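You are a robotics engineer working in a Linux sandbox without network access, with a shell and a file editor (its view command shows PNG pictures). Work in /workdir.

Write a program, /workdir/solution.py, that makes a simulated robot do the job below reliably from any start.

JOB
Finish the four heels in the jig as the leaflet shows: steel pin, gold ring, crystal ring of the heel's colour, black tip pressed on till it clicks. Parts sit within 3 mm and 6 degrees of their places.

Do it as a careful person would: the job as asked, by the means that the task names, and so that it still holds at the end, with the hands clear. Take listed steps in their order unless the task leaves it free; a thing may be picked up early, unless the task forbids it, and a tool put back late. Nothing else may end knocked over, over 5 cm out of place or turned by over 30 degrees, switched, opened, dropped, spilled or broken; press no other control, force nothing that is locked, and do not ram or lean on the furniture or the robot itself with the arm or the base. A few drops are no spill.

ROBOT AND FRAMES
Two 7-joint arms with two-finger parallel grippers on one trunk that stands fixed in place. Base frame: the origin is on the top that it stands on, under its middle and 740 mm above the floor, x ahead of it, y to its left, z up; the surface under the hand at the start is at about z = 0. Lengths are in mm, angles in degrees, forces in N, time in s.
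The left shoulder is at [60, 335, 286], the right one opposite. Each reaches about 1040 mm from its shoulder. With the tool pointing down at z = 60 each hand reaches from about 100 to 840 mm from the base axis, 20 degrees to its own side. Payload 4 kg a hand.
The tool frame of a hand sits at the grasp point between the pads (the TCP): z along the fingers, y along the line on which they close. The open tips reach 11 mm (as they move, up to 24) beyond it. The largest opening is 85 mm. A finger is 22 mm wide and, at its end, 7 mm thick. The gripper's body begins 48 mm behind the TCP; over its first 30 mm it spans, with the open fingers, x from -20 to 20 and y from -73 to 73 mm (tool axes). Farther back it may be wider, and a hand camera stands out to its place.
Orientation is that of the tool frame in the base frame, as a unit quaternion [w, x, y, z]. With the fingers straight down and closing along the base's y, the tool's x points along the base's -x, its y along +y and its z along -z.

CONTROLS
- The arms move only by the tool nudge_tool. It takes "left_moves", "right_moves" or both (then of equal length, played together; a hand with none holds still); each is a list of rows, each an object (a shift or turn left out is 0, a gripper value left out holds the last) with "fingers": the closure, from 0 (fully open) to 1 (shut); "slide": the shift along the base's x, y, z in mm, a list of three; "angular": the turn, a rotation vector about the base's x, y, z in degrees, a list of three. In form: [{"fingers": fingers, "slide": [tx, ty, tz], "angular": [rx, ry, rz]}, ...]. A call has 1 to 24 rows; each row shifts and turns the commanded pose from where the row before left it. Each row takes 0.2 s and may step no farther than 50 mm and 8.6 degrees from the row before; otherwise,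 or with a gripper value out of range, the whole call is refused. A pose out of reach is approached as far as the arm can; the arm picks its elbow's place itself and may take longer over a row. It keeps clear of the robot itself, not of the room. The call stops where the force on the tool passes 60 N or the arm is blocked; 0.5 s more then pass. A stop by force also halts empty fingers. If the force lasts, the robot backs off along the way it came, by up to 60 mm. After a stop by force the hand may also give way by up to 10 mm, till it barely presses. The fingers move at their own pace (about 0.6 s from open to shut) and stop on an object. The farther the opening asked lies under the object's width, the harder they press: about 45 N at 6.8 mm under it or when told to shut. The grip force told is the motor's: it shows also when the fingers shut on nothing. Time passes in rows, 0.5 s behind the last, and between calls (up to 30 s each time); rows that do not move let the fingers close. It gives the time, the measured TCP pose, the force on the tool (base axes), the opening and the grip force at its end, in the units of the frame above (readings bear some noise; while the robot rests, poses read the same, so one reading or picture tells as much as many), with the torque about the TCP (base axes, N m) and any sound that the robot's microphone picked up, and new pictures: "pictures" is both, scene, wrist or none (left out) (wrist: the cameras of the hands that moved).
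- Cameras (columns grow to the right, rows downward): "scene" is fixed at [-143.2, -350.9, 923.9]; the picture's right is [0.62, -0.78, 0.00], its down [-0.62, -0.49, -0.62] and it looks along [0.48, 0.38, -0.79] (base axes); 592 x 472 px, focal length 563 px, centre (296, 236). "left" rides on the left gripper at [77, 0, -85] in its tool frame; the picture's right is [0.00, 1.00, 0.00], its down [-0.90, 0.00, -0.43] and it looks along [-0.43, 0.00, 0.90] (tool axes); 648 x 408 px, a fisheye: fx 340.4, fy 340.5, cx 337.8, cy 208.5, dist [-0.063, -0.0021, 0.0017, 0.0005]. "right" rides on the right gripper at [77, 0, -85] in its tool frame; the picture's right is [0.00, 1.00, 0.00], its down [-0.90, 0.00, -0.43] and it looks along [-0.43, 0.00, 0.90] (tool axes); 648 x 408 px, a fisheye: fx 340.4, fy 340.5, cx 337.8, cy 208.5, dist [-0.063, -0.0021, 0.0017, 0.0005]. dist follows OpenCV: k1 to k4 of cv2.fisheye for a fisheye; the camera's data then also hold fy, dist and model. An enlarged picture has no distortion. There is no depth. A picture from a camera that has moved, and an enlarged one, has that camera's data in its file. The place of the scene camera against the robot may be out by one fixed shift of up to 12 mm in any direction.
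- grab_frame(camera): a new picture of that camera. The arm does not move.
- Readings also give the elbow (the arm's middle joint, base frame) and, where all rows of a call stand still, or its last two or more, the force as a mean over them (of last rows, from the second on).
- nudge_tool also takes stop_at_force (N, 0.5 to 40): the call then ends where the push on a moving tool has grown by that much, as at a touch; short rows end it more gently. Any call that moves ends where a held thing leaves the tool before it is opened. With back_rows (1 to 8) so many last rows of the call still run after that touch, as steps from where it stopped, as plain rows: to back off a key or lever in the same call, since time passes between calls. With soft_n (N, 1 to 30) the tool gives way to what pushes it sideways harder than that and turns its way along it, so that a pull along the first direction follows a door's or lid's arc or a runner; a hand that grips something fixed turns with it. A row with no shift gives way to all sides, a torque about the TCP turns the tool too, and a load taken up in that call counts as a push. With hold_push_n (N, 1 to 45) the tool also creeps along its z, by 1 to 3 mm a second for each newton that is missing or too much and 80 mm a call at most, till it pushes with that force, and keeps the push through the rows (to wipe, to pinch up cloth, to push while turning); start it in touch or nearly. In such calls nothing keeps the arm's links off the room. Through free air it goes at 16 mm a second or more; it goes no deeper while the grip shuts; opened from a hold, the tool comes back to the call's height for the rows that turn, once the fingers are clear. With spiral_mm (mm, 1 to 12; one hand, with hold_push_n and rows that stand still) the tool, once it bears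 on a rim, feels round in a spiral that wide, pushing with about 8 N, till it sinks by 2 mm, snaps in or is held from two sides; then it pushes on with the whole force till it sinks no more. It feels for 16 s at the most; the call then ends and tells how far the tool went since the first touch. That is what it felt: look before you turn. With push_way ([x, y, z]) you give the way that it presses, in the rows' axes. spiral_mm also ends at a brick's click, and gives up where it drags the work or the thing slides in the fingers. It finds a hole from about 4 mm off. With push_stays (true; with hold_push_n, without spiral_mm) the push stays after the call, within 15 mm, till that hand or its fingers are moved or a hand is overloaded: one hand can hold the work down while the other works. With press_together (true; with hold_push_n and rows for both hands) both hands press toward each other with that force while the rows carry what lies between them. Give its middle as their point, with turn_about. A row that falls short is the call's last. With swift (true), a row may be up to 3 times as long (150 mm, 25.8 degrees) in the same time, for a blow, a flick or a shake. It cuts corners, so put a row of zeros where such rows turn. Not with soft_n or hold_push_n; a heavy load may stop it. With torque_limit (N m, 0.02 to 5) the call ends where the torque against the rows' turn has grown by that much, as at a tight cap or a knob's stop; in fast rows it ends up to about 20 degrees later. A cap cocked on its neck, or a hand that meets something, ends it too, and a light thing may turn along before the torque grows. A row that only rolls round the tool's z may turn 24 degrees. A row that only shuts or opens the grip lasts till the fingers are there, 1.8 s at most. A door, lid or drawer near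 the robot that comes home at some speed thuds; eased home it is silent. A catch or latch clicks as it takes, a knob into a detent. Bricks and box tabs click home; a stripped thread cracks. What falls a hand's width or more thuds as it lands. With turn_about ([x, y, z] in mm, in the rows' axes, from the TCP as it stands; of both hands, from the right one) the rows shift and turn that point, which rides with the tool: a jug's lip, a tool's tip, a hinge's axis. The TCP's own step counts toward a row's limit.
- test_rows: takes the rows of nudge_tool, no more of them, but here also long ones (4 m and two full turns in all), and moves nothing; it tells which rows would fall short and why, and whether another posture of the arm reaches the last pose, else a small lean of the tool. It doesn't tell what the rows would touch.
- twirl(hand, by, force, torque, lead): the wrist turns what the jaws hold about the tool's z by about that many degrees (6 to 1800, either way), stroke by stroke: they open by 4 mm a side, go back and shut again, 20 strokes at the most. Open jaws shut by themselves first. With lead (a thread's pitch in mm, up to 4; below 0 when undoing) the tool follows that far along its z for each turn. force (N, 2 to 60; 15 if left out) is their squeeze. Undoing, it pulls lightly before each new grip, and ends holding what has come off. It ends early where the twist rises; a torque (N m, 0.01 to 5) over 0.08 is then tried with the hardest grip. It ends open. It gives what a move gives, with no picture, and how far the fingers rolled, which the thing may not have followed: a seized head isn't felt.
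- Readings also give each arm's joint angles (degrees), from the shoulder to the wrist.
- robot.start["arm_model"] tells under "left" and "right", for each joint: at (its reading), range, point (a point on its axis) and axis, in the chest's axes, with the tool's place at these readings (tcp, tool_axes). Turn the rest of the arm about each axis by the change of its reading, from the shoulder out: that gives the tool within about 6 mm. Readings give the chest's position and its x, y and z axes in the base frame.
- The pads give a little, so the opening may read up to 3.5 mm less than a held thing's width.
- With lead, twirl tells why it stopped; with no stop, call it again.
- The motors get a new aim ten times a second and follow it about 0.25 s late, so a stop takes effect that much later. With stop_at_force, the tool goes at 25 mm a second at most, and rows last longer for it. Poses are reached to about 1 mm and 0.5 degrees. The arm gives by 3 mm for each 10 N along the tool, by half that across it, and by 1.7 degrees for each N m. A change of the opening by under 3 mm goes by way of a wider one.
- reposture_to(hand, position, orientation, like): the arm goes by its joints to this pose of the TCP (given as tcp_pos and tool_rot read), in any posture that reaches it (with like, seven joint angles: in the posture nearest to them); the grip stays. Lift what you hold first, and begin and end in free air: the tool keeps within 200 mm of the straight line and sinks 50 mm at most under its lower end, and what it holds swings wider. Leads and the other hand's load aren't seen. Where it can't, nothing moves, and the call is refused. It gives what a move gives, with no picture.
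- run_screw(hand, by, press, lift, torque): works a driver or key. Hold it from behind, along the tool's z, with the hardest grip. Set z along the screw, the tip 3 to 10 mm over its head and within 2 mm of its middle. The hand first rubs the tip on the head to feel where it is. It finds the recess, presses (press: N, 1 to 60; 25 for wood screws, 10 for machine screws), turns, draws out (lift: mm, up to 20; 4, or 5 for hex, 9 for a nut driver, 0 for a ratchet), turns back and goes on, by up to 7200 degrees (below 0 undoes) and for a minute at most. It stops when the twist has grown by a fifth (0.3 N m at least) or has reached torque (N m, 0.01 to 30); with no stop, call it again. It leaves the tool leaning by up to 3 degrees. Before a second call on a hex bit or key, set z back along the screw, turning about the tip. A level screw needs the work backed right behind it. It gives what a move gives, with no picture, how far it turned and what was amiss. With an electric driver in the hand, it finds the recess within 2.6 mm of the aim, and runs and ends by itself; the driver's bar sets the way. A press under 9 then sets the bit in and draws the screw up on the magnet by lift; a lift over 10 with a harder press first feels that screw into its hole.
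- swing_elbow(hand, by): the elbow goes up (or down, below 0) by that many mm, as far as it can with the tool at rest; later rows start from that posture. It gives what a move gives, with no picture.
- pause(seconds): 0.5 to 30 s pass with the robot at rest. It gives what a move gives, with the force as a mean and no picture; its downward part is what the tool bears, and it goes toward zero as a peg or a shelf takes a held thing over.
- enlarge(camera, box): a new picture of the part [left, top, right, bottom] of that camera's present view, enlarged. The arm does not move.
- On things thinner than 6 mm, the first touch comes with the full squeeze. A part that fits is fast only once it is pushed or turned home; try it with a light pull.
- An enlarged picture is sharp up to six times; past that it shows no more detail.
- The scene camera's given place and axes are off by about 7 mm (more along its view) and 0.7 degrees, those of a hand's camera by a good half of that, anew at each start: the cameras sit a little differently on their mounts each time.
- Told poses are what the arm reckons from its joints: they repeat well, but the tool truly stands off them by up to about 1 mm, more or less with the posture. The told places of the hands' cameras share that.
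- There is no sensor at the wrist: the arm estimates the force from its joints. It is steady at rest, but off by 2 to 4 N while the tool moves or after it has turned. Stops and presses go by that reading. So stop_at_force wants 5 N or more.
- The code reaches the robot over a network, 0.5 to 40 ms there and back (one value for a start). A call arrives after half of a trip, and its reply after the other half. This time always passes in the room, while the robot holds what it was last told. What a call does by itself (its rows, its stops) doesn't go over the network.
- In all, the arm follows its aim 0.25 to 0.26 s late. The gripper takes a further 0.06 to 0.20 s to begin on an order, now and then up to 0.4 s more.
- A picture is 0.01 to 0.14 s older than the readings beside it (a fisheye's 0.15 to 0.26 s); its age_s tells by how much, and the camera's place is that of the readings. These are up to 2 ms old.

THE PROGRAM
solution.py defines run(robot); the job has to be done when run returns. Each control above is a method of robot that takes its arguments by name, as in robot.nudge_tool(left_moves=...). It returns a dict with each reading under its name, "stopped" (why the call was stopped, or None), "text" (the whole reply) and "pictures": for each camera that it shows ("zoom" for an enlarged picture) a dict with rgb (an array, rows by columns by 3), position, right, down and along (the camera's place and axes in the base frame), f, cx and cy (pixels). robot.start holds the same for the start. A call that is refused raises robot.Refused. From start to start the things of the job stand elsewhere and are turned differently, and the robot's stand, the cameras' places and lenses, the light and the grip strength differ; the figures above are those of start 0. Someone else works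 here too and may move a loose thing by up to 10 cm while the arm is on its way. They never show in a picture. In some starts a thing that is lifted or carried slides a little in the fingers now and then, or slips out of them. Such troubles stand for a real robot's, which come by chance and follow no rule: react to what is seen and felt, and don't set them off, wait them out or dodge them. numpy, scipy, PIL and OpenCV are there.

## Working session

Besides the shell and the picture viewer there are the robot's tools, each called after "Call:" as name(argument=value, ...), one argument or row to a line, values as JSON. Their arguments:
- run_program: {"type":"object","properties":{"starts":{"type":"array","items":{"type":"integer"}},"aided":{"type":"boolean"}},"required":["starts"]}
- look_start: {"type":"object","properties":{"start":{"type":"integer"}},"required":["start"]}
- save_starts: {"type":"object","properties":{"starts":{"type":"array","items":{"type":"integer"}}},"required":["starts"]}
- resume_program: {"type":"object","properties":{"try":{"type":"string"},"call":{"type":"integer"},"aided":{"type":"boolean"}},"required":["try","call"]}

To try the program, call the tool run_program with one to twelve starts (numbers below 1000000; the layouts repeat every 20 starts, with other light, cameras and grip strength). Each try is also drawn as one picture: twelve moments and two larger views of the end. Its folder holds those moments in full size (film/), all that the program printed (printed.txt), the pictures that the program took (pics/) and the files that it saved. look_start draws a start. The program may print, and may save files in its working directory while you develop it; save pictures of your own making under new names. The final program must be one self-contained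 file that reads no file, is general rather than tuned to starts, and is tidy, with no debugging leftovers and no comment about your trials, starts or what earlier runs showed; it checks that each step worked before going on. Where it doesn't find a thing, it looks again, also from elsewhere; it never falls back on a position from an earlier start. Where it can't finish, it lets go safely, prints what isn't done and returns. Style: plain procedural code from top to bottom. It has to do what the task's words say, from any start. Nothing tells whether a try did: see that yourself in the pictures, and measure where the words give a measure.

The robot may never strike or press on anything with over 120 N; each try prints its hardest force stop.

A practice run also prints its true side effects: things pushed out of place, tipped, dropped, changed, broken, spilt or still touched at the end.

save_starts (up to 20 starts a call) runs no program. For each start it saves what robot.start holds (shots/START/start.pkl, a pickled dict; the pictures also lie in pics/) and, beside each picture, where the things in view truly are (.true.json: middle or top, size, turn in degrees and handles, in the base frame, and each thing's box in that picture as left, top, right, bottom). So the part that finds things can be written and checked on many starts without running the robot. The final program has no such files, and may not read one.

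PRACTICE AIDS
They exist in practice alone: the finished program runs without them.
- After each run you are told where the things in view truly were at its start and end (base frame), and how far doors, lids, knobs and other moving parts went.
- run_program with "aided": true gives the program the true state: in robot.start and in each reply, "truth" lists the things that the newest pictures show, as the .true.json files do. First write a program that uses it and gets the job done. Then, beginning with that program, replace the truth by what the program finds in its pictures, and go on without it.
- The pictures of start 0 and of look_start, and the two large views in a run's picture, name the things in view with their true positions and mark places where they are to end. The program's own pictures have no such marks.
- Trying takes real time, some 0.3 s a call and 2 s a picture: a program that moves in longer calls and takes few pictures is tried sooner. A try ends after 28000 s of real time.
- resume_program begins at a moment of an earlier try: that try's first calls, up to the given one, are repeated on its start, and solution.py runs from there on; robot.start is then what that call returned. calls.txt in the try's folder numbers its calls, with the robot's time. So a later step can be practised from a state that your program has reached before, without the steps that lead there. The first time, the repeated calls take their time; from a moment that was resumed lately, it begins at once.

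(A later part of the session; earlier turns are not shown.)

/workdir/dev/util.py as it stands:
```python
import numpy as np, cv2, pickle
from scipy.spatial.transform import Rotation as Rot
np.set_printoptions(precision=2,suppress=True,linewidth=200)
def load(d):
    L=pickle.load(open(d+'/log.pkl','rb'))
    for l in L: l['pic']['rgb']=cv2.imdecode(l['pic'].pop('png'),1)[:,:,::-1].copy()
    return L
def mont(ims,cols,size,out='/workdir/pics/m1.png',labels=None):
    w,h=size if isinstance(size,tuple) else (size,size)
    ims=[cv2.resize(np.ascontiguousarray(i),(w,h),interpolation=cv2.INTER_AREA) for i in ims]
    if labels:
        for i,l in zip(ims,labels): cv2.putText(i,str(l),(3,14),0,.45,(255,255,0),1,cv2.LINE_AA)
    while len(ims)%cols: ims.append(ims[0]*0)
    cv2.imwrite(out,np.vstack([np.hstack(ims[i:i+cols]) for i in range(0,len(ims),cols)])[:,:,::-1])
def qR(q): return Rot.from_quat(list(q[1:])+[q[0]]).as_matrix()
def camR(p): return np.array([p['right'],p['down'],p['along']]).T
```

Call:
run_program(
  starts=[0,1,2,4,5,9,10,11,14,15,18,19],
  aided=true,
)

```text
start 0: the program ran to its end; ended at 31 s after 43 calls; force stops 0; side effects: none; picture: runs/007_start0/film.png
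truly, at the start (base frame, mm): heel jig middle [445.0, 70.0, 19.0], turned -90.0 degrees; pink heel middle [410.0, 386.0, 42.0], turned -148.0 degrees; steel heel pin middle [480.0, -145.0, 39.0], turned -90.0 degrees; gold ring middle [271.0, 147.0, 13.0], turned -165.0 degrees; pink crystal ring middle [191.0, 149.0, 4.0], turned -154.0 degrees; pink heel middle [316.0, 456.0, 42.0], turned -8.0 degrees; steel heel pin middle [480.0, -185.0, 39.0], turned -90.0 degrees; gold ring middle [251.0, -312.0, 13.0], turned 54.0 degrees; pink crystal ring middle [303.0, 53.0, 13.0], turned 151.0 degrees; purple heel middle [545.0, 297.0, 42.0], turned 180.0 degrees; steel heel pin middle [480.0, -225.0, 39.0], turned -90.0 degrees; gold ring middle [356.0, 85.0, 13.0], turned -70.0 degrees; purple crystal ring middle [306.0, -3.0, 13.0], turned 75.0 degrees; purple heel middle [272.0, 236.0, 42.0], turned -114.0 degrees; steel heel pin middle [480.0, -265.0, 39.0], turned -90.0 degrees; gold ring middle [208.0, -148.0, 13.0], turned 89.0 degrees
truly, at the end (base frame, mm): heel jig middle [445.0, 70.0, 19.0], turned -90.0 degrees; pink heel middle [410.0, 386.0, 42.0], turned -148.0 degrees; steel heel pin middle [480.0, -145.0, 39.0], turned -90.0 degrees; gold ring middle [271.0, 147.0, 13.0], turned -165.0 degrees; pink crystal ring middle [191.0, 149.0, 4.0], turned -154.0 degrees; pink heel middle [316.0, 456.0, 42.0], turned -8.0 degrees; steel heel pin middle [480.0, -185.0, 39.0], turned -90.0 degrees; gold ring middle [251.0, -312.0, 13.0], turned 54.0 degrees; pink crystal ring middle [303.0, 53.0, 13.0], turned 151.0 degrees; purple heel middle [545.0, 297.0, 42.0], turned 180.0 degrees; steel heel pin middle [480.0, -225.0, 39.0], turned -90.0 degrees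; gold ring middle [356.0, 85.0, 13.0], turned -70.0 degrees; purple crystal ring middle [306.0, -3.0, 13.0], turned 75.0 degrees; purple heel middle [272.0, 236.0, 42.0], turned -114.0 degrees; steel heel pin middle [480.0, -265.0, 39.0], turned -90.0 degrees; gold ring middle [208.0, -148.0, 13.0], turned 89.0 degrees

start 1: the program ran to its end; ended at 34 s after 43 calls; force stops 0; side effects: none; picture: runs/007_start1/film.png
truly, at the start (base frame, mm): heel jig middle [545.0, 386.0, 19.0], turned -166.0 degrees; pink heel middle [184.0, 424.0, 33.0], turned 6.0 degrees; steel heel pin middle [480.0, 255.0, 39.0], turned -90.0 degrees; gold ring middle [422.0, 220.0, 13.0], turned -127.0 degrees; pink crystal ring middle [483.0, 52.0, 13.0], turned -113.0 degrees; pink heel middle [342.0, 627.0, 42.0], turned -157.0 degrees; steel heel pin middle [480.0, 215.0, 39.0], turned -90.0 degrees; gold ring middle [328.0, 536.0, 13.0], turned -22.0 degrees; pink crystal ring middle [291.0, 345.0, 13.0], turned 138.0 degrees; purple heel middle [533.0, 743.0, 42.0], turned 90.0 degrees; steel heel pin middle [480.0, 175.0, 39.0], turned -90.0 degrees; gold ring middle [196.0, 347.0, 9.0], turned 88.0 degrees; purple crystal ring middle [225.0, 291.0, 13.0], turned -173.0 degrees; purple heel middle [268.0, 525.0, 42.0], turned -70.0 degrees; steel heel pin middle [480.0, 135.0, 39.0], turned -90.0 degrees; gold ring middle [320.0, 60.0, 13.0], turned 144.0 degrees
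truly, at the end (base frame, mm): heel jig middle [545.0, 386.0, 19.0], turned -166.0 degrees; pink heel middle [184.0, 424.0, 33.0], turned 6.0 degrees; steel heel pin middle [480.0, 255.0, 39.0], turned -90.0 degrees; gold ring middle [422.0, 220.0, 13.0], turned -127.0 degrees; pink crystal ring middle [483.0, 52.0, 13.0], turned -113.0 degrees; pink heel middle [342.0, 627.0, 42.0], turned -157.0 degrees; steel heel pin middle [480.0, 215.0, 39.0], turned -90.0 degrees; gold ring middle [328.0, 536.0, 13.0], turned -22.0 degrees; pink crystal ring middle [291.0, 345.0, 13.0], turned 138.0 degrees; purple heel middle [533.0, 743.0, 42.0], turned 90.0 degrees; steel heel pin middle [480.0, 175.0, 39.0], turned -90.0 degrees; gold ring middle [196.0, 347.0, 9.0], turned 88.0 degrees; purple crystal ring middle [225.0, 291.0, 13.0], turned -173.0 degrees; purple heel middle [268.0, 525.0, 42.0], turned -70.0 degrees; steel heel pin middle [480.0, 135.0, 39.0], turned -90.0 degrees; gold ring middle [320.0, 60.0, 13.0], turned 144.0 degrees

start 2: the program ran to its end; ended at 31 s after 43 calls; force stops 0; side effects: none; picture: runs/007_start2/film.png
truly, at the start (base frame, mm): heel jig middle [445.0, 270.0, 19.0], turned -90.0 degrees; pink heel middle [237.0, 520.0, 42.0], turned 141.0 degrees; steel heel pin middle [480.0, 55.0, 39.0], turned -90.0 degrees; gold ring middle [549.0, -92.0, 13.0], turned -37.0 degrees; pink crystal ring middle [71.0, 90.0, 4.0], turned 24.0 degrees; pink heel middle [268.0, 384.0, 42.0], turned -151.0 degrees; steel heel pin middle [480.0, 15.0, 39.0], turned -90.0 degrees; gold ring middle [536.0, -4.0, 13.0], turned -56.0 degrees; pink crystal ring middle [115.0, -16.0, 4.0], turned 7.0 degrees; purple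 heel middle [312.0, 555.0, 42.0], turned 69.0 degrees; steel heel pin middle [480.0, -25.0, 39.0], turned -90.0 degrees; gold ring middle [291.0, 229.0, 13.0], turned 129.0 degrees; purple crystal ring middle [341.0, 203.0, 13.0], turned 89.0 degrees; purple heel middle [551.0, 334.0, 42.0], turned -1.0 degrees; steel heel pin middle [480.0, -65.0, 39.0], turned -90.0 degrees; gold ring middle [423.0, -127.0, 13.0], turned 125.0 degrees
truly, at the end (base frame, mm): heel jig middle [445.0, 270.0, 19.0], turned -90.0 degrees; pink heel middle [237.0, 520.0, 42.0], turned 141.0 degrees; steel heel pin middle [480.0, 55.0, 39.0], turned -90.0 degrees; gold ring middle [549.0, -92.0, 13.0], turned -37.0 degrees; pink crystal ring middle [71.0, 90.0, 4.0], turned 24.0 degrees; pink heel middle [268.0, 384.0, 42.0], turned -151.0 degrees; steel heel pin middle [480.0, 15.0, 39.0], turned -90.0 degrees; gold ring middle [536.0, -4.0, 13.0], turned -56.0 degrees; pink crystal ring middle [115.0, -16.0, 4.0], turned 7.0 degrees; purple heel middle [312.0, 555.0, 42.0], turned 69.0 degrees; steel heel pin middle [480.0, -25.0, 39.0], turned -90.0 degrees; gold ring middle [291.0, 229.0, 13.0], turned 129.0 degrees; purple crystal ring middle [341.0, 203.0, 13.0], turned 89.0 degrees; purple heel middle [551.0, 334.0, 42.0], turned -1.0 degrees; steel heel pin middle [480.0, -65.0, 39.0], turned -90.0 degrees; gold ring middle [423.0, -127.0, 13.0], turned 125.0 degrees

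start 4: the program ran to its end; ended at 30 s after 43 calls; force stops 0; side effects: none; picture: runs/007_start4/film.png
truly, at the start (base frame, mm): heel jig middle [395.0, 320.0, 19.0], turned -90.0 degrees; pink heel middle [136.0, 409.0, 38.0], turned 56.0 degrees; steel heel pin middle [430.0, 105.0, 39.0], turned -90.0 degrees; gold ring middle [511.0, -24.0, 13.0], turned -177.0 degrees; pink crystal ring middle [269.0, 295.0, 13.0], turned -167.0 degrees; pink heel middle [491.0, 366.0, 42.0], turned 138.0 degrees; steel heel pin middle [430.0, 65.0, 39.0], turned -90.0 degrees; gold ring middle [171.0, 333.0, 13.0], turned -61.0 degrees; pink crystal ring middle [247.0, -74.0, 13.0], turned -59.0 degrees; purple heel middle [384.0, 625.0, 42.0], turned 72.0 degrees; steel heel pin middle [430.0, 25.0, 39.0], turned -90.0 degrees; gold ring middle [292.0, 47.0, 13.0], turned -100.0 degrees; purple crystal ring middle [164.0, 124.0, 13.0], turned -110.0 degrees; purple heel middle [233.0, 646.0, 42.0], turned -122.0 degrees; steel heel pin middle [430.0, -15.0, 39.0], turned -90.0 degrees; gold ring middle [296.0, -30.0, 13.0], turned 18.0 degrees
truly, at the end (base frame, mm): heel jig middle [395.0, 320.0, 19.0], turned -90.0 degrees; pink heel middle [136.0, 409.0, 38.0], turned 56.0 degrees; steel heel pin middle [430.0, 105.0, 39.0], turned -90.0 degrees; gold ring middle [511.0, -24.0, 13.0], turned -177.0 degrees; pink crystal ring middle [269.0, 295.0, 13.0], turned -167.0 degrees; pink heel middle [491.0, 366.0, 42.0], turned 138.0 degrees; steel heel pin middle [430.0, 65.0, 39.0], turned -90.0 degrees; gold ring middle [171.0, 333.0, 13.0], turned -61.0 degrees; pink crystal ring middle [247.0, -74.0, 13.0], turned -59.0 degrees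; purple heel middle [384.0, 625.0, 42.0], turned 72.0 degrees; steel heel pin middle [430.0, 25.0, 39.0], turned -90.0 degrees; gold ring middle [292.0, 47.0, 13.0], turned -100.0 degrees; purple crystal ring middle [164.0, 124.0, 13.0], turned -110.0 degrees; purple heel middle [233.0, 646.0, 42.0], turned -122.0 degrees; steel heel pin middle [430.0, -15.0, 39.0], turned -90.0 degrees; gold ring middle [296.0, -30.0, 13.0], turned 18.0 degrees

start 5: the program ran to its end; ended at 34 s after 43 calls; force stops 0; side effects: none; picture: runs/007_start5/film.png
truly, at the start (base frame, mm): heel jig middle [218.0, 395.0, 19.0], turned 89.0 degrees; pink heel middle [425.0, 579.0, 42.0], turned -14.0 degrees; steel heel pin middle [480.0, 55.0, 39.0], turned -90.0 degrees; gold ring middle [455.0, 211.0, 13.0], turned -67.0 degrees; pink crystal ring middle [536.0, 270.0, 13.0], turned 152.0 degrees; pink heel middle [443.0, 421.0, 42.0], turned 88.0 degrees; steel heel pin middle [480.0, 15.0, 39.0], turned -90.0 degrees; gold ring middle [459.0, -146.0, 13.0], turned 84.0 degrees; pink crystal ring middle [336.0, -121.0, 13.0], turned -114.0 degrees; purple heel middle [499.0, 587.0, 42.0], turned -41.0 degrees; steel heel pin middle [480.0, -25.0, 39.0], turned -90.0 degrees; gold ring middle [302.0, 244.0, 13.0], turned 65.0 degrees; purple crystal ring middle [218.0, 121.0, 13.0], turned -95.0 degrees; purple heel middle [332.0, 381.0, 42.0], turned 29.0 degrees; steel heel pin middle [480.0, -65.0, 39.0], turned -90.0 degrees; gold ring middle [361.0, -162.0, 13.0], turned 93.0 degrees
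truly, at the end (base frame, mm): heel jig middle [218.0, 395.0, 19.0], turned 89.0 degrees; pink heel middle [425.0, 579.0, 42.0], turned -14.0 degrees; steel heel pin middle [480.0, 55.0, 39.0], turned -90.0 degrees; gold ring middle [455.0, 211.0, 13.0], turned -67.0 degrees; pink crystal ring middle [536.0, 270.0, 13.0], turned 152.0 degrees; pink heel middle [443.0, 421.0, 42.0], turned 88.0 degrees; steel heel pin middle [480.0, 15.0, 39.0], turned -90.0 degrees; gold ring middle [459.0, -146.0, 13.0], turned 84.0 degrees; pink crystal ring middle [336.0, -121.0, 13.0], turned -114.0 degrees; purple heel middle [499.0, 587.0, 42.0], turned -41.0 degrees; steel heel pin middle [480.0, -25.0, 39.0], turned -90.0 degrees; gold ring middle [302.0, 244.0, 13.0], turned 65.0 degrees; purple crystal ring middle [218.0, 121.0, 13.0], turned -95.0 degrees; purple heel middle [332.0, 381.0, 42.0], turned 29.0 degrees; steel heel pin middle [480.0, -65.0, 39.0], turned -90.0 degrees; gold ring middle [361.0, -162.0, 13.0], turned 93.0 degrees

start 9: the program ran to its end; ended at 30 s after 43 calls; force stops 0; side effects: none; picture: runs/007_start9/film.png
truly, at the start (base frame, mm): heel jig middle [444.0, 243.0, 19.0], turned 91.0 degrees; pink heel middle [526.0, 298.0, 42.0], turned -101.0 degrees; steel heel pin middle [480.0, 55.0, 39.0], turned -90.0 degrees; gold ring middle [261.0, 299.0, 13.0], turned -119.0 degrees; pink crystal ring middle [239.0, -164.0, 13.0], turned -141.0 degrees; pink heel middle [349.0, 550.0, 42.0], turned 11.0 degrees; steel heel pin middle [480.0, 15.0, 39.0], turned -90.0 degrees; gold ring middle [373.0, -151.0, 13.0], turned -2.0 degrees; pink crystal ring middle [368.0, 220.0, 13.0], turned -128.0 degrees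; purple heel middle [518.0, 613.0, 42.0], turned 6.0 degrees; steel heel pin middle [480.0, -25.0, 39.0], turned -90.0 degrees; gold ring middle [232.0, 93.0, 13.0], turned -37.0 degrees; purple crystal ring middle [326.0, 170.0, 13.0], turned 98.0 degrees; purple heel middle [181.0, 411.0, 36.0], turned -47.0 degrees; steel heel pin middle [480.0, -65.0, 39.0], turned -90.0 degrees; gold ring middle [219.0, -95.0, 13.0], turned 45.0 degrees
truly, at the end (base frame, mm): heel jig middle [444.0, 243.0, 19.0], turned 91.0 degrees; pink heel middle [526.0, 298.0, 42.0], turned -101.0 degrees; steel heel pin middle [480.0, 55.0, 39.0], turned -90.0 degrees; gold ring middle [261.0, 299.0, 13.0], turned -119.0 degrees; pink crystal ring middle [239.0, -164.0, 13.0], turned -141.0 degrees; pink heel middle [349.0, 550.0, 42.0], turned 11.0 degrees; steel heel pin middle [480.0, 15.0, 39.0], turned -90.0 degrees; gold ring middle [373.0, -151.0, 13.0], turned -2.0 degrees; pink crystal ring middle [368.0, 220.0, 13.0], turned -128.0 degrees; purple heel middle [518.0, 613.0, 42.0], turned 6.0 degrees; steel heel pin middle [480.0, -25.0, 39.0], turned -90.0 degrees; gold ring middle [232.0, 93.0, 13.0], turned -37.0 degrees; purple crystal ring middle [326.0, 170.0, 13.0], turned 98.0 degrees; purple heel middle [181.0, 411.0, 36.0], turned -47.0 degrees; steel heel pin middle [480.0, -65.0, 39.0], turned -90.0 degrees; gold ring middle [219.0, -95.0, 13.0], turned 45.0 degrees

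start 10: the program ran to its end; ended at 30 s after 43 calls; force stops 0; side effects: none; picture: runs/007_start10/film.png
truly, at the start (base frame, mm): heel jig middle [445.0, 170.0, 19.0], turned -90.0 degrees; pink heel middle [306.0, 235.0, 42.0], turned -104.0 degrees; steel heel pin middle [480.0, -45.0, 39.0], turned -90.0 degrees; gold ring middle [250.0, 98.0, 13.0], turned 146.0 degrees; pink crystal ring middle [576.0, -128.0, 13.0], turned 19.0 degrees; pink heel middle [252.0, 542.0, 42.0], turned 172.0 degrees; steel heel pin middle [480.0, -85.0, 39.0], turned -90.0 degrees; gold ring middle [348.0, 83.0, 13.0], turned 38.0 degrees; pink crystal ring middle [199.0, 45.0, 9.0], turned 179.0 degrees; purple heel middle [513.0, 501.0, 42.0], turned 145.0 degrees; steel heel pin middle [480.0, -125.0, 39.0], turned -90.0 degrees; gold ring middle [549.0, -193.0, 13.0], turned 101.0 degrees; purple crystal ring middle [288.0, -31.0, 13.0], turned -122.0 degrees; purple heel middle [269.0, 408.0, 42.0], turned -164.0 degrees; steel heel pin middle [480.0, -165.0, 39.0], turned -90.0 degrees; gold ring middle [193.0, -85.0, 4.0], turned 19.0 degrees
truly, at the end (base frame, mm): heel jig middle [445.0, 170.0, 19.0], turned -90.0 degrees; pink heel middle [306.0, 235.0, 42.0], turned -104.0 degrees; steel heel pin middle [480.0, -45.0, 39.0], turned -90.0 degrees; gold ring middle [250.0, 98.0, 13.0], turned 146.0 degrees; pink crystal ring middle [576.0, -128.0, 13.0], turned 19.0 degrees; pink heel middle [252.0, 542.0, 42.0], turned 172.0 degrees; steel heel pin middle [480.0, -85.0, 39.0], turned -90.0 degrees; gold ring middle [348.0, 83.0, 13.0], turned 38.0 degrees; pink crystal ring middle [199.0, 45.0, 9.0], turned 179.0 degrees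; purple heel middle [513.0, 501.0, 42.0], turned 145.0 degrees; steel heel pin middle [480.0, -125.0, 39.0], turned -90.0 degrees; gold ring middle [549.0, -193.0, 13.0], turned 101.0 degrees; purple crystal ring middle [288.0, -31.0, 13.0], turned -122.0 degrees; purple heel middle [269.0, 408.0, 42.0], turned -164.0 degrees; steel heel pin middle [480.0, -165.0, 39.0], turned -90.0 degrees; gold ring middle [193.0, -85.0, 4.0], turned 19.0 degrees

start 11: the program ran to its end; ended at 34 s after 43 calls; force stops 0; side effects: none; picture: runs/007_start11/film.png
truly, at the start (base frame, mm): heel jig middle [445.0, 170.0, 19.0], turned -90.0 degrees; pink heel middle [246.0, 246.0, 42.0], turned 96.0 degrees; steel heel pin middle [480.0, -45.0, 39.0], turned -90.0 degrees; gold ring middle [362.0, 81.0, 13.0], turned -179.0 degrees; pink crystal ring middle [288.0, 139.0, 13.0], turned 168.0 degrees; pink heel middle [511.0, 534.0, 42.0], turned 156.0 degrees; steel heel pin middle [480.0, -85.0, 39.0], turned -90.0 degrees; gold ring middle [535.0, -166.0, 13.0], turned -102.0 degrees; pink crystal ring middle [543.0, 104.0, 13.0], turned 79.0 degrees; purple heel middle [345.0, 521.0, 42.0], turned 86.0 degrees; steel heel pin middle [480.0, -125.0, 39.0], turned -90.0 degrees; gold ring middle [191.0, -130.0, 4.0], turned 98.0 degrees; purple crystal ring middle [217.0, 55.0, 13.0], turned 164.0 degrees; purple heel middle [253.0, 328.0, 42.0], turned 23.0 degrees; steel heel pin middle [480.0, -165.0, 39.0], turned -90.0 degrees; gold ring middle [208.0, -191.0, 13.0], turned -126.0 degrees
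truly, at the end (base frame, mm): heel jig middle [445.0, 170.0, 19.0], turned -90.0 degrees; pink heel middle [246.0, 246.0, 42.0], turned 96.0 degrees; steel heel pin middle [480.0, -45.0, 39.0], turned -90.0 degrees; gold ring middle [362.0, 81.0, 13.0], turned -179.0 degrees; pink crystal ring middle [288.0, 139.0, 13.0], turned 168.0 degrees; pink heel middle [511.0, 534.0, 42.0], turned 156.0 degrees; steel heel pin middle [480.0, -85.0, 39.0], turned -90.0 degrees; gold ring middle [535.0, -166.0, 13.0], turned -102.0 degrees; pink crystal ring middle [543.0, 104.0, 13.0], turned 79.0 degrees; purple heel middle [345.0, 521.0, 42.0], turned 86.0 degrees; steel heel pin middle [480.0, -125.0, 39.0], turned -90.0 degrees; gold ring middle [191.0, -130.0, 4.0], turned 98.0 degrees; purple crystal ring middle [217.0, 55.0, 13.0], turned 164.0 degrees; purple heel middle [253.0, 328.0, 42.0], turned 23.0 degrees; steel heel pin middle [480.0, -165.0, 39.0], turned -90.0 degrees; gold ring middle [208.0, -191.0, 13.0], turned -126.0 degrees

start 14: the program ran to its end; ended at 33 s after 43 calls; force stops 0; side effects: none; picture: runs/007_start14/film.png
truly, at the start (base frame, mm): heel jig middle [335.0, 237.0, 19.0], turned 6.0 degrees; pink heel middle [430.0, 346.0, 42.0], turned 171.0 degrees; steel heel pin middle [480.0, -45.0, 39.0], turned -90.0 degrees; gold ring middle [232.0, 87.0, 13.0], turned -113.0 degrees; pink crystal ring middle [456.0, 36.0, 13.0], turned 110.0 degrees; pink heel middle [314.0, 473.0, 42.0], turned -34.0 degrees; steel heel pin middle [480.0, -85.0, 39.0], turned -90.0 degrees; gold ring middle [410.0, -247.0, 13.0], turned -102.0 degrees; pink crystal ring middle [556.0, -48.0, 13.0], turned 65.0 degrees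; purple heel middle [442.0, 127.0, 42.0], turned 156.0 degrees; steel heel pin middle [480.0, -125.0, 39.0], turned -90.0 degrees; gold ring middle [230.0, 18.0, 13.0], turned 165.0 degrees; purple crystal ring middle [511.0, 56.0, 13.0], turned -32.0 degrees; purple heel middle [182.0, 369.0, 37.0], turned -84.0 degrees; steel heel pin middle [480.0, -165.0, 39.0], turned -90.0 degrees; gold ring middle [446.0, -225.0, 13.0], turned -169.0 degrees
truly, at the end (base frame, mm): heel jig middle [335.0, 237.0, 19.0], turned 6.0 degrees; pink heel middle [430.0, 346.0, 42.0], turned 171.0 degrees; steel heel pin middle [480.0, -45.0, 39.0], turned -90.0 degrees; gold ring middle [232.0, 87.0, 13.0], turned -113.0 degrees; pink crystal ring middle [456.0, 36.0, 13.0], turned 110.0 degrees; pink heel middle [314.0, 473.0, 42.0], turned -34.0 degrees; steel heel pin middle [480.0, -85.0, 39.0], turned -90.0 degrees; gold ring middle [410.0, -247.0, 13.0], turned -102.0 degrees; pink crystal ring middle [556.0, -48.0, 13.0], turned 65.0 degrees; purple heel middle [442.0, 127.0, 42.0], turned 156.0 degrees; steel heel pin middle [480.0, -125.0, 39.0], turned -90.0 degrees; gold ring middle [230.0, 18.0, 13.0], turned 165.0 degrees; purple crystal ring middle [511.0, 56.0, 13.0], turned -32.0 degrees; purple heel middle [182.0, 369.0, 37.0], turned -84.0 degrees; steel heel pin middle [480.0, -165.0, 39.0], turned -90.0 degrees; gold ring middle [446.0, -225.0, 13.0], turned -169.0 degrees

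start 15: the program ran to its end; ended at 29 s after 43 calls; force stops 0; side effects: none; picture: runs/007_start15/film.png
truly, at the start (base frame, mm): heel jig middle [301.0, 116.0, 19.0], turned -172.0 degrees; pink heel middle [517.0, 162.0, 42.0], turned 35.0 degrees; steel heel pin middle [480.0, -145.0, 39.0], turned -90.0 degrees; gold ring middle [477.0, -354.0, 13.0], turned 100.0 degrees; pink crystal ring middle [337.0, -13.0, 13.0], turned 142.0 degrees; pink heel middle [278.0, 459.0, 42.0], turned -40.0 degrees; steel heel pin middle [480.0, -185.0, 39.0], turned -90.0 degrees; gold ring middle [469.0, -45.0, 13.0], turned -64.0 degrees; pink crystal ring middle [578.0, -282.0, 13.0], turned 143.0 degrees; purple heel middle [499.0, 231.0, 42.0], turned -30.0 degrees; steel heel pin middle [480.0, -225.0, 39.0], turned -90.0 degrees; gold ring middle [417.0, -338.0, 13.0], turned -63.0 degrees; purple crystal ring middle [355.0, -163.0, 13.0], turned -78.0 degrees; purple heel middle [228.0, 392.0, 42.0], turned 64.0 degrees; steel heel pin middle [480.0, -265.0, 39.0], turned -90.0 degrees; gold ring middle [335.0, -67.0, 13.0], turned 163.0 degrees
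truly, at the end (base frame, mm): heel jig middle [301.0, 116.0, 19.0], turned -172.0 degrees; pink heel middle [517.0, 162.0, 42.0], turned 35.0 degrees; steel heel pin middle [480.0, -145.0, 39.0], turned -90.0 degrees; gold ring middle [477.0, -354.0, 13.0], turned 100.0 degrees; pink crystal ring middle [337.0, -13.0, 13.0], turned 142.0 degrees; pink heel middle [278.0, 459.0, 42.0], turned -40.0 degrees; steel heel pin middle [480.0, -185.0, 39.0], turned -90.0 degrees; gold ring middle [469.0, -45.0, 13.0], turned -64.0 degrees; pink crystal ring middle [578.0, -282.0, 13.0], turned 143.0 degrees; purple heel middle [499.0, 231.0, 42.0], turned -30.0 degrees; steel heel pin middle [480.0, -225.0, 39.0], turned -90.0 degrees; gold ring middle [417.0, -338.0, 13.0], turned -63.0 degrees; purple crystal ring middle [355.0, -163.0, 13.0], turned -78.0 degrees; purple heel middle [228.0, 392.0, 42.0], turned 64.0 degrees; steel heel pin middle [480.0, -265.0, 39.0], turned -90.0 degrees; gold ring middle [335.0, -67.0, 13.0], turned 163.0 degrees

start 18: the program ran to its end; ended at 30 s after 43 calls; force stops 0; side effects: none; picture: runs/007_start18/film.png
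truly, at the start (base frame, mm): heel jig middle [187.0, 207.0, 18.0], turned -174.0 degrees; pink heel middle [469.0, 549.0, 42.0], turned -105.0 degrees; steel heel pin middle [480.0, -45.0, 39.0], turned -90.0 degrees; gold ring middle [556.0, 228.0, 13.0], turned 131.0 degrees; pink crystal ring middle [402.0, 161.0, 13.0], turned 162.0 degrees; pink heel middle [393.0, 471.0, 42.0], turned 129.0 degrees; steel heel pin middle [480.0, -85.0, 39.0], turned -90.0 degrees; gold ring middle [431.0, -176.0, 13.0], turned 67.0 degrees; pink crystal ring middle [295.0, 5.0, 13.0], turned -168.0 degrees; purple heel middle [518.0, 483.0, 42.0], turned -39.0 degrees; steel heel pin middle [480.0, -125.0, 39.0], turned -90.0 degrees; gold ring middle [352.0, -267.0, 13.0], turned 144.0 degrees; purple crystal ring middle [123.0, -93.0, 4.0], turned 56.0 degrees; purple heel middle [188.0, 337.0, 37.0], turned -101.0 degrees; steel heel pin middle [480.0, -165.0, 39.0], turned -90.0 degrees; gold ring middle [550.0, 58.0, 13.0], turned -130.0 degrees
truly, at the end (base frame, mm): heel jig middle [187.0, 207.0, 18.0], turned -174.0 degrees; pink heel middle [469.0, 549.0, 42.0], turned -105.0 degrees; steel heel pin middle [480.0, -45.0, 39.0], turned -90.0 degrees; gold ring middle [556.0, 228.0, 13.0], turned 131.0 degrees; pink crystal ring middle [402.0, 161.0, 13.0], turned 162.0 degrees; pink heel middle [393.0, 471.0, 42.0], turned 129.0 degrees; steel heel pin middle [480.0, -85.0, 39.0], turned -90.0 degrees; gold ring middle [431.0, -176.0, 13.0], turned 67.0 degrees; pink crystal ring middle [295.0, 5.0, 13.0], turned -168.0 degrees; purple heel middle [518.0, 483.0, 42.0], turned -39.0 degrees; steel heel pin middle [480.0, -125.0, 39.0], turned -90.0 degrees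; gold ring middle [352.0, -267.0, 13.0], turned 144.0 degrees; purple crystal ring middle [123.0, -93.0, 4.0], turned 56.0 degrees; purple heel middle [188.0, 337.0, 37.0], turned -101.0 degrees; steel heel pin middle [480.0, -165.0, 39.0], turned -90.0 degrees; gold ring middle [550.0, 58.0, 13.0], turned -130.0 degrees

start 19: the program ran to its end; ended at 32 s after 43 calls; force stops 0; side effects: none; picture: runs/007_start19/film.png
truly, at the start (base frame, mm): heel jig middle [445.0, 370.0, 19.0], turned -90.0 degrees; pink heel middle [244.0, 518.0, 42.0], turned 169.0 degrees; steel heel pin middle [480.0, 155.0, 39.0], turned -90.0 degrees; gold ring middle [229.0, 214.0, 13.0], turned 179.0 degrees; pink crystal ring middle [366.0, 455.0, 13.0], turned 17.0 degrees; pink heel middle [380.0, 606.0, 42.0], turned 70.0 degrees; steel heel pin middle [480.0, 115.0, 39.0], turned -90.0 degrees; gold ring middle [405.0, 163.0, 13.0], turned 39.0 degrees; pink crystal ring middle [312.0, 343.0, 13.0], turned 129.0 degrees; purple heel middle [506.0, 706.0, 42.0], turned -55.0 degrees; steel heel pin middle [480.0, 75.0, 39.0], turned -90.0 degrees; gold ring middle [372.0, 373.0, 13.0], turned -37.0 degrees; purple crystal ring middle [424.0, 85.0, 13.0], turned 177.0 degrees; purple heel middle [190.0, 439.0, 39.0], turned 25.0 degrees; steel heel pin middle [480.0, 35.0, 39.0], turned -90.0 degrees; gold ring middle [537.0, 282.0, 13.0], turned 39.0 degrees
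truly, at the end (base frame, mm): heel jig middle [445.0, 370.0, 19.0], turned -90.0 degrees; pink heel middle [244.0, 518.0, 42.0], turned 169.0 degrees; steel heel pin middle [480.0, 155.0, 39.0], turned -90.0 degrees; gold ring middle [229.0, 214.0, 13.0], turned 179.0 degrees; pink crystal ring middle [366.0, 455.0, 13.0], turned 17.0 degrees; pink heel middle [380.0, 606.0, 42.0], turned 70.0 degrees; steel heel pin middle [480.0, 115.0, 39.0], turned -90.0 degrees; gold ring middle [405.0, 163.0, 13.0], turned 39.0 degrees; pink crystal ring middle [312.0, 343.0, 13.0], turned 129.0 degrees; purple heel middle [506.0, 706.0, 42.0], turned -55.0 degrees; steel heel pin middle [480.0, 75.0, 39.0], turned -90.0 degrees; gold ring middle [372.0, 373.0, 13.0], turned -37.0 degrees; purple crystal ring middle [424.0, 85.0, 13.0], turned 177.0 degrees; purple heel middle [190.0, 439.0, 39.0], turned 25.0 degrees; steel heel pin middle [480.0, 35.0, 39.0], turned -90.0 degrees; gold ring middle [537.0, 282.0, 13.0], turned 39.0 degrees
```

```bash
cd /workdir/dev
python3 -c "
from util import *
ims=[];lab=[]
for s in [1,2,4,5,9,14]:
    L=load(f'../runs/007_start{s}')
    F=[l for l in L if l['name'] in('fl','fr')]
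    for i in [0,3,8,11]: ims.append(F[i]['pic']['rgb']);lab.append((s,i))
mont(ims,8,230,labels=lab)"
```

```text
(no output)
```

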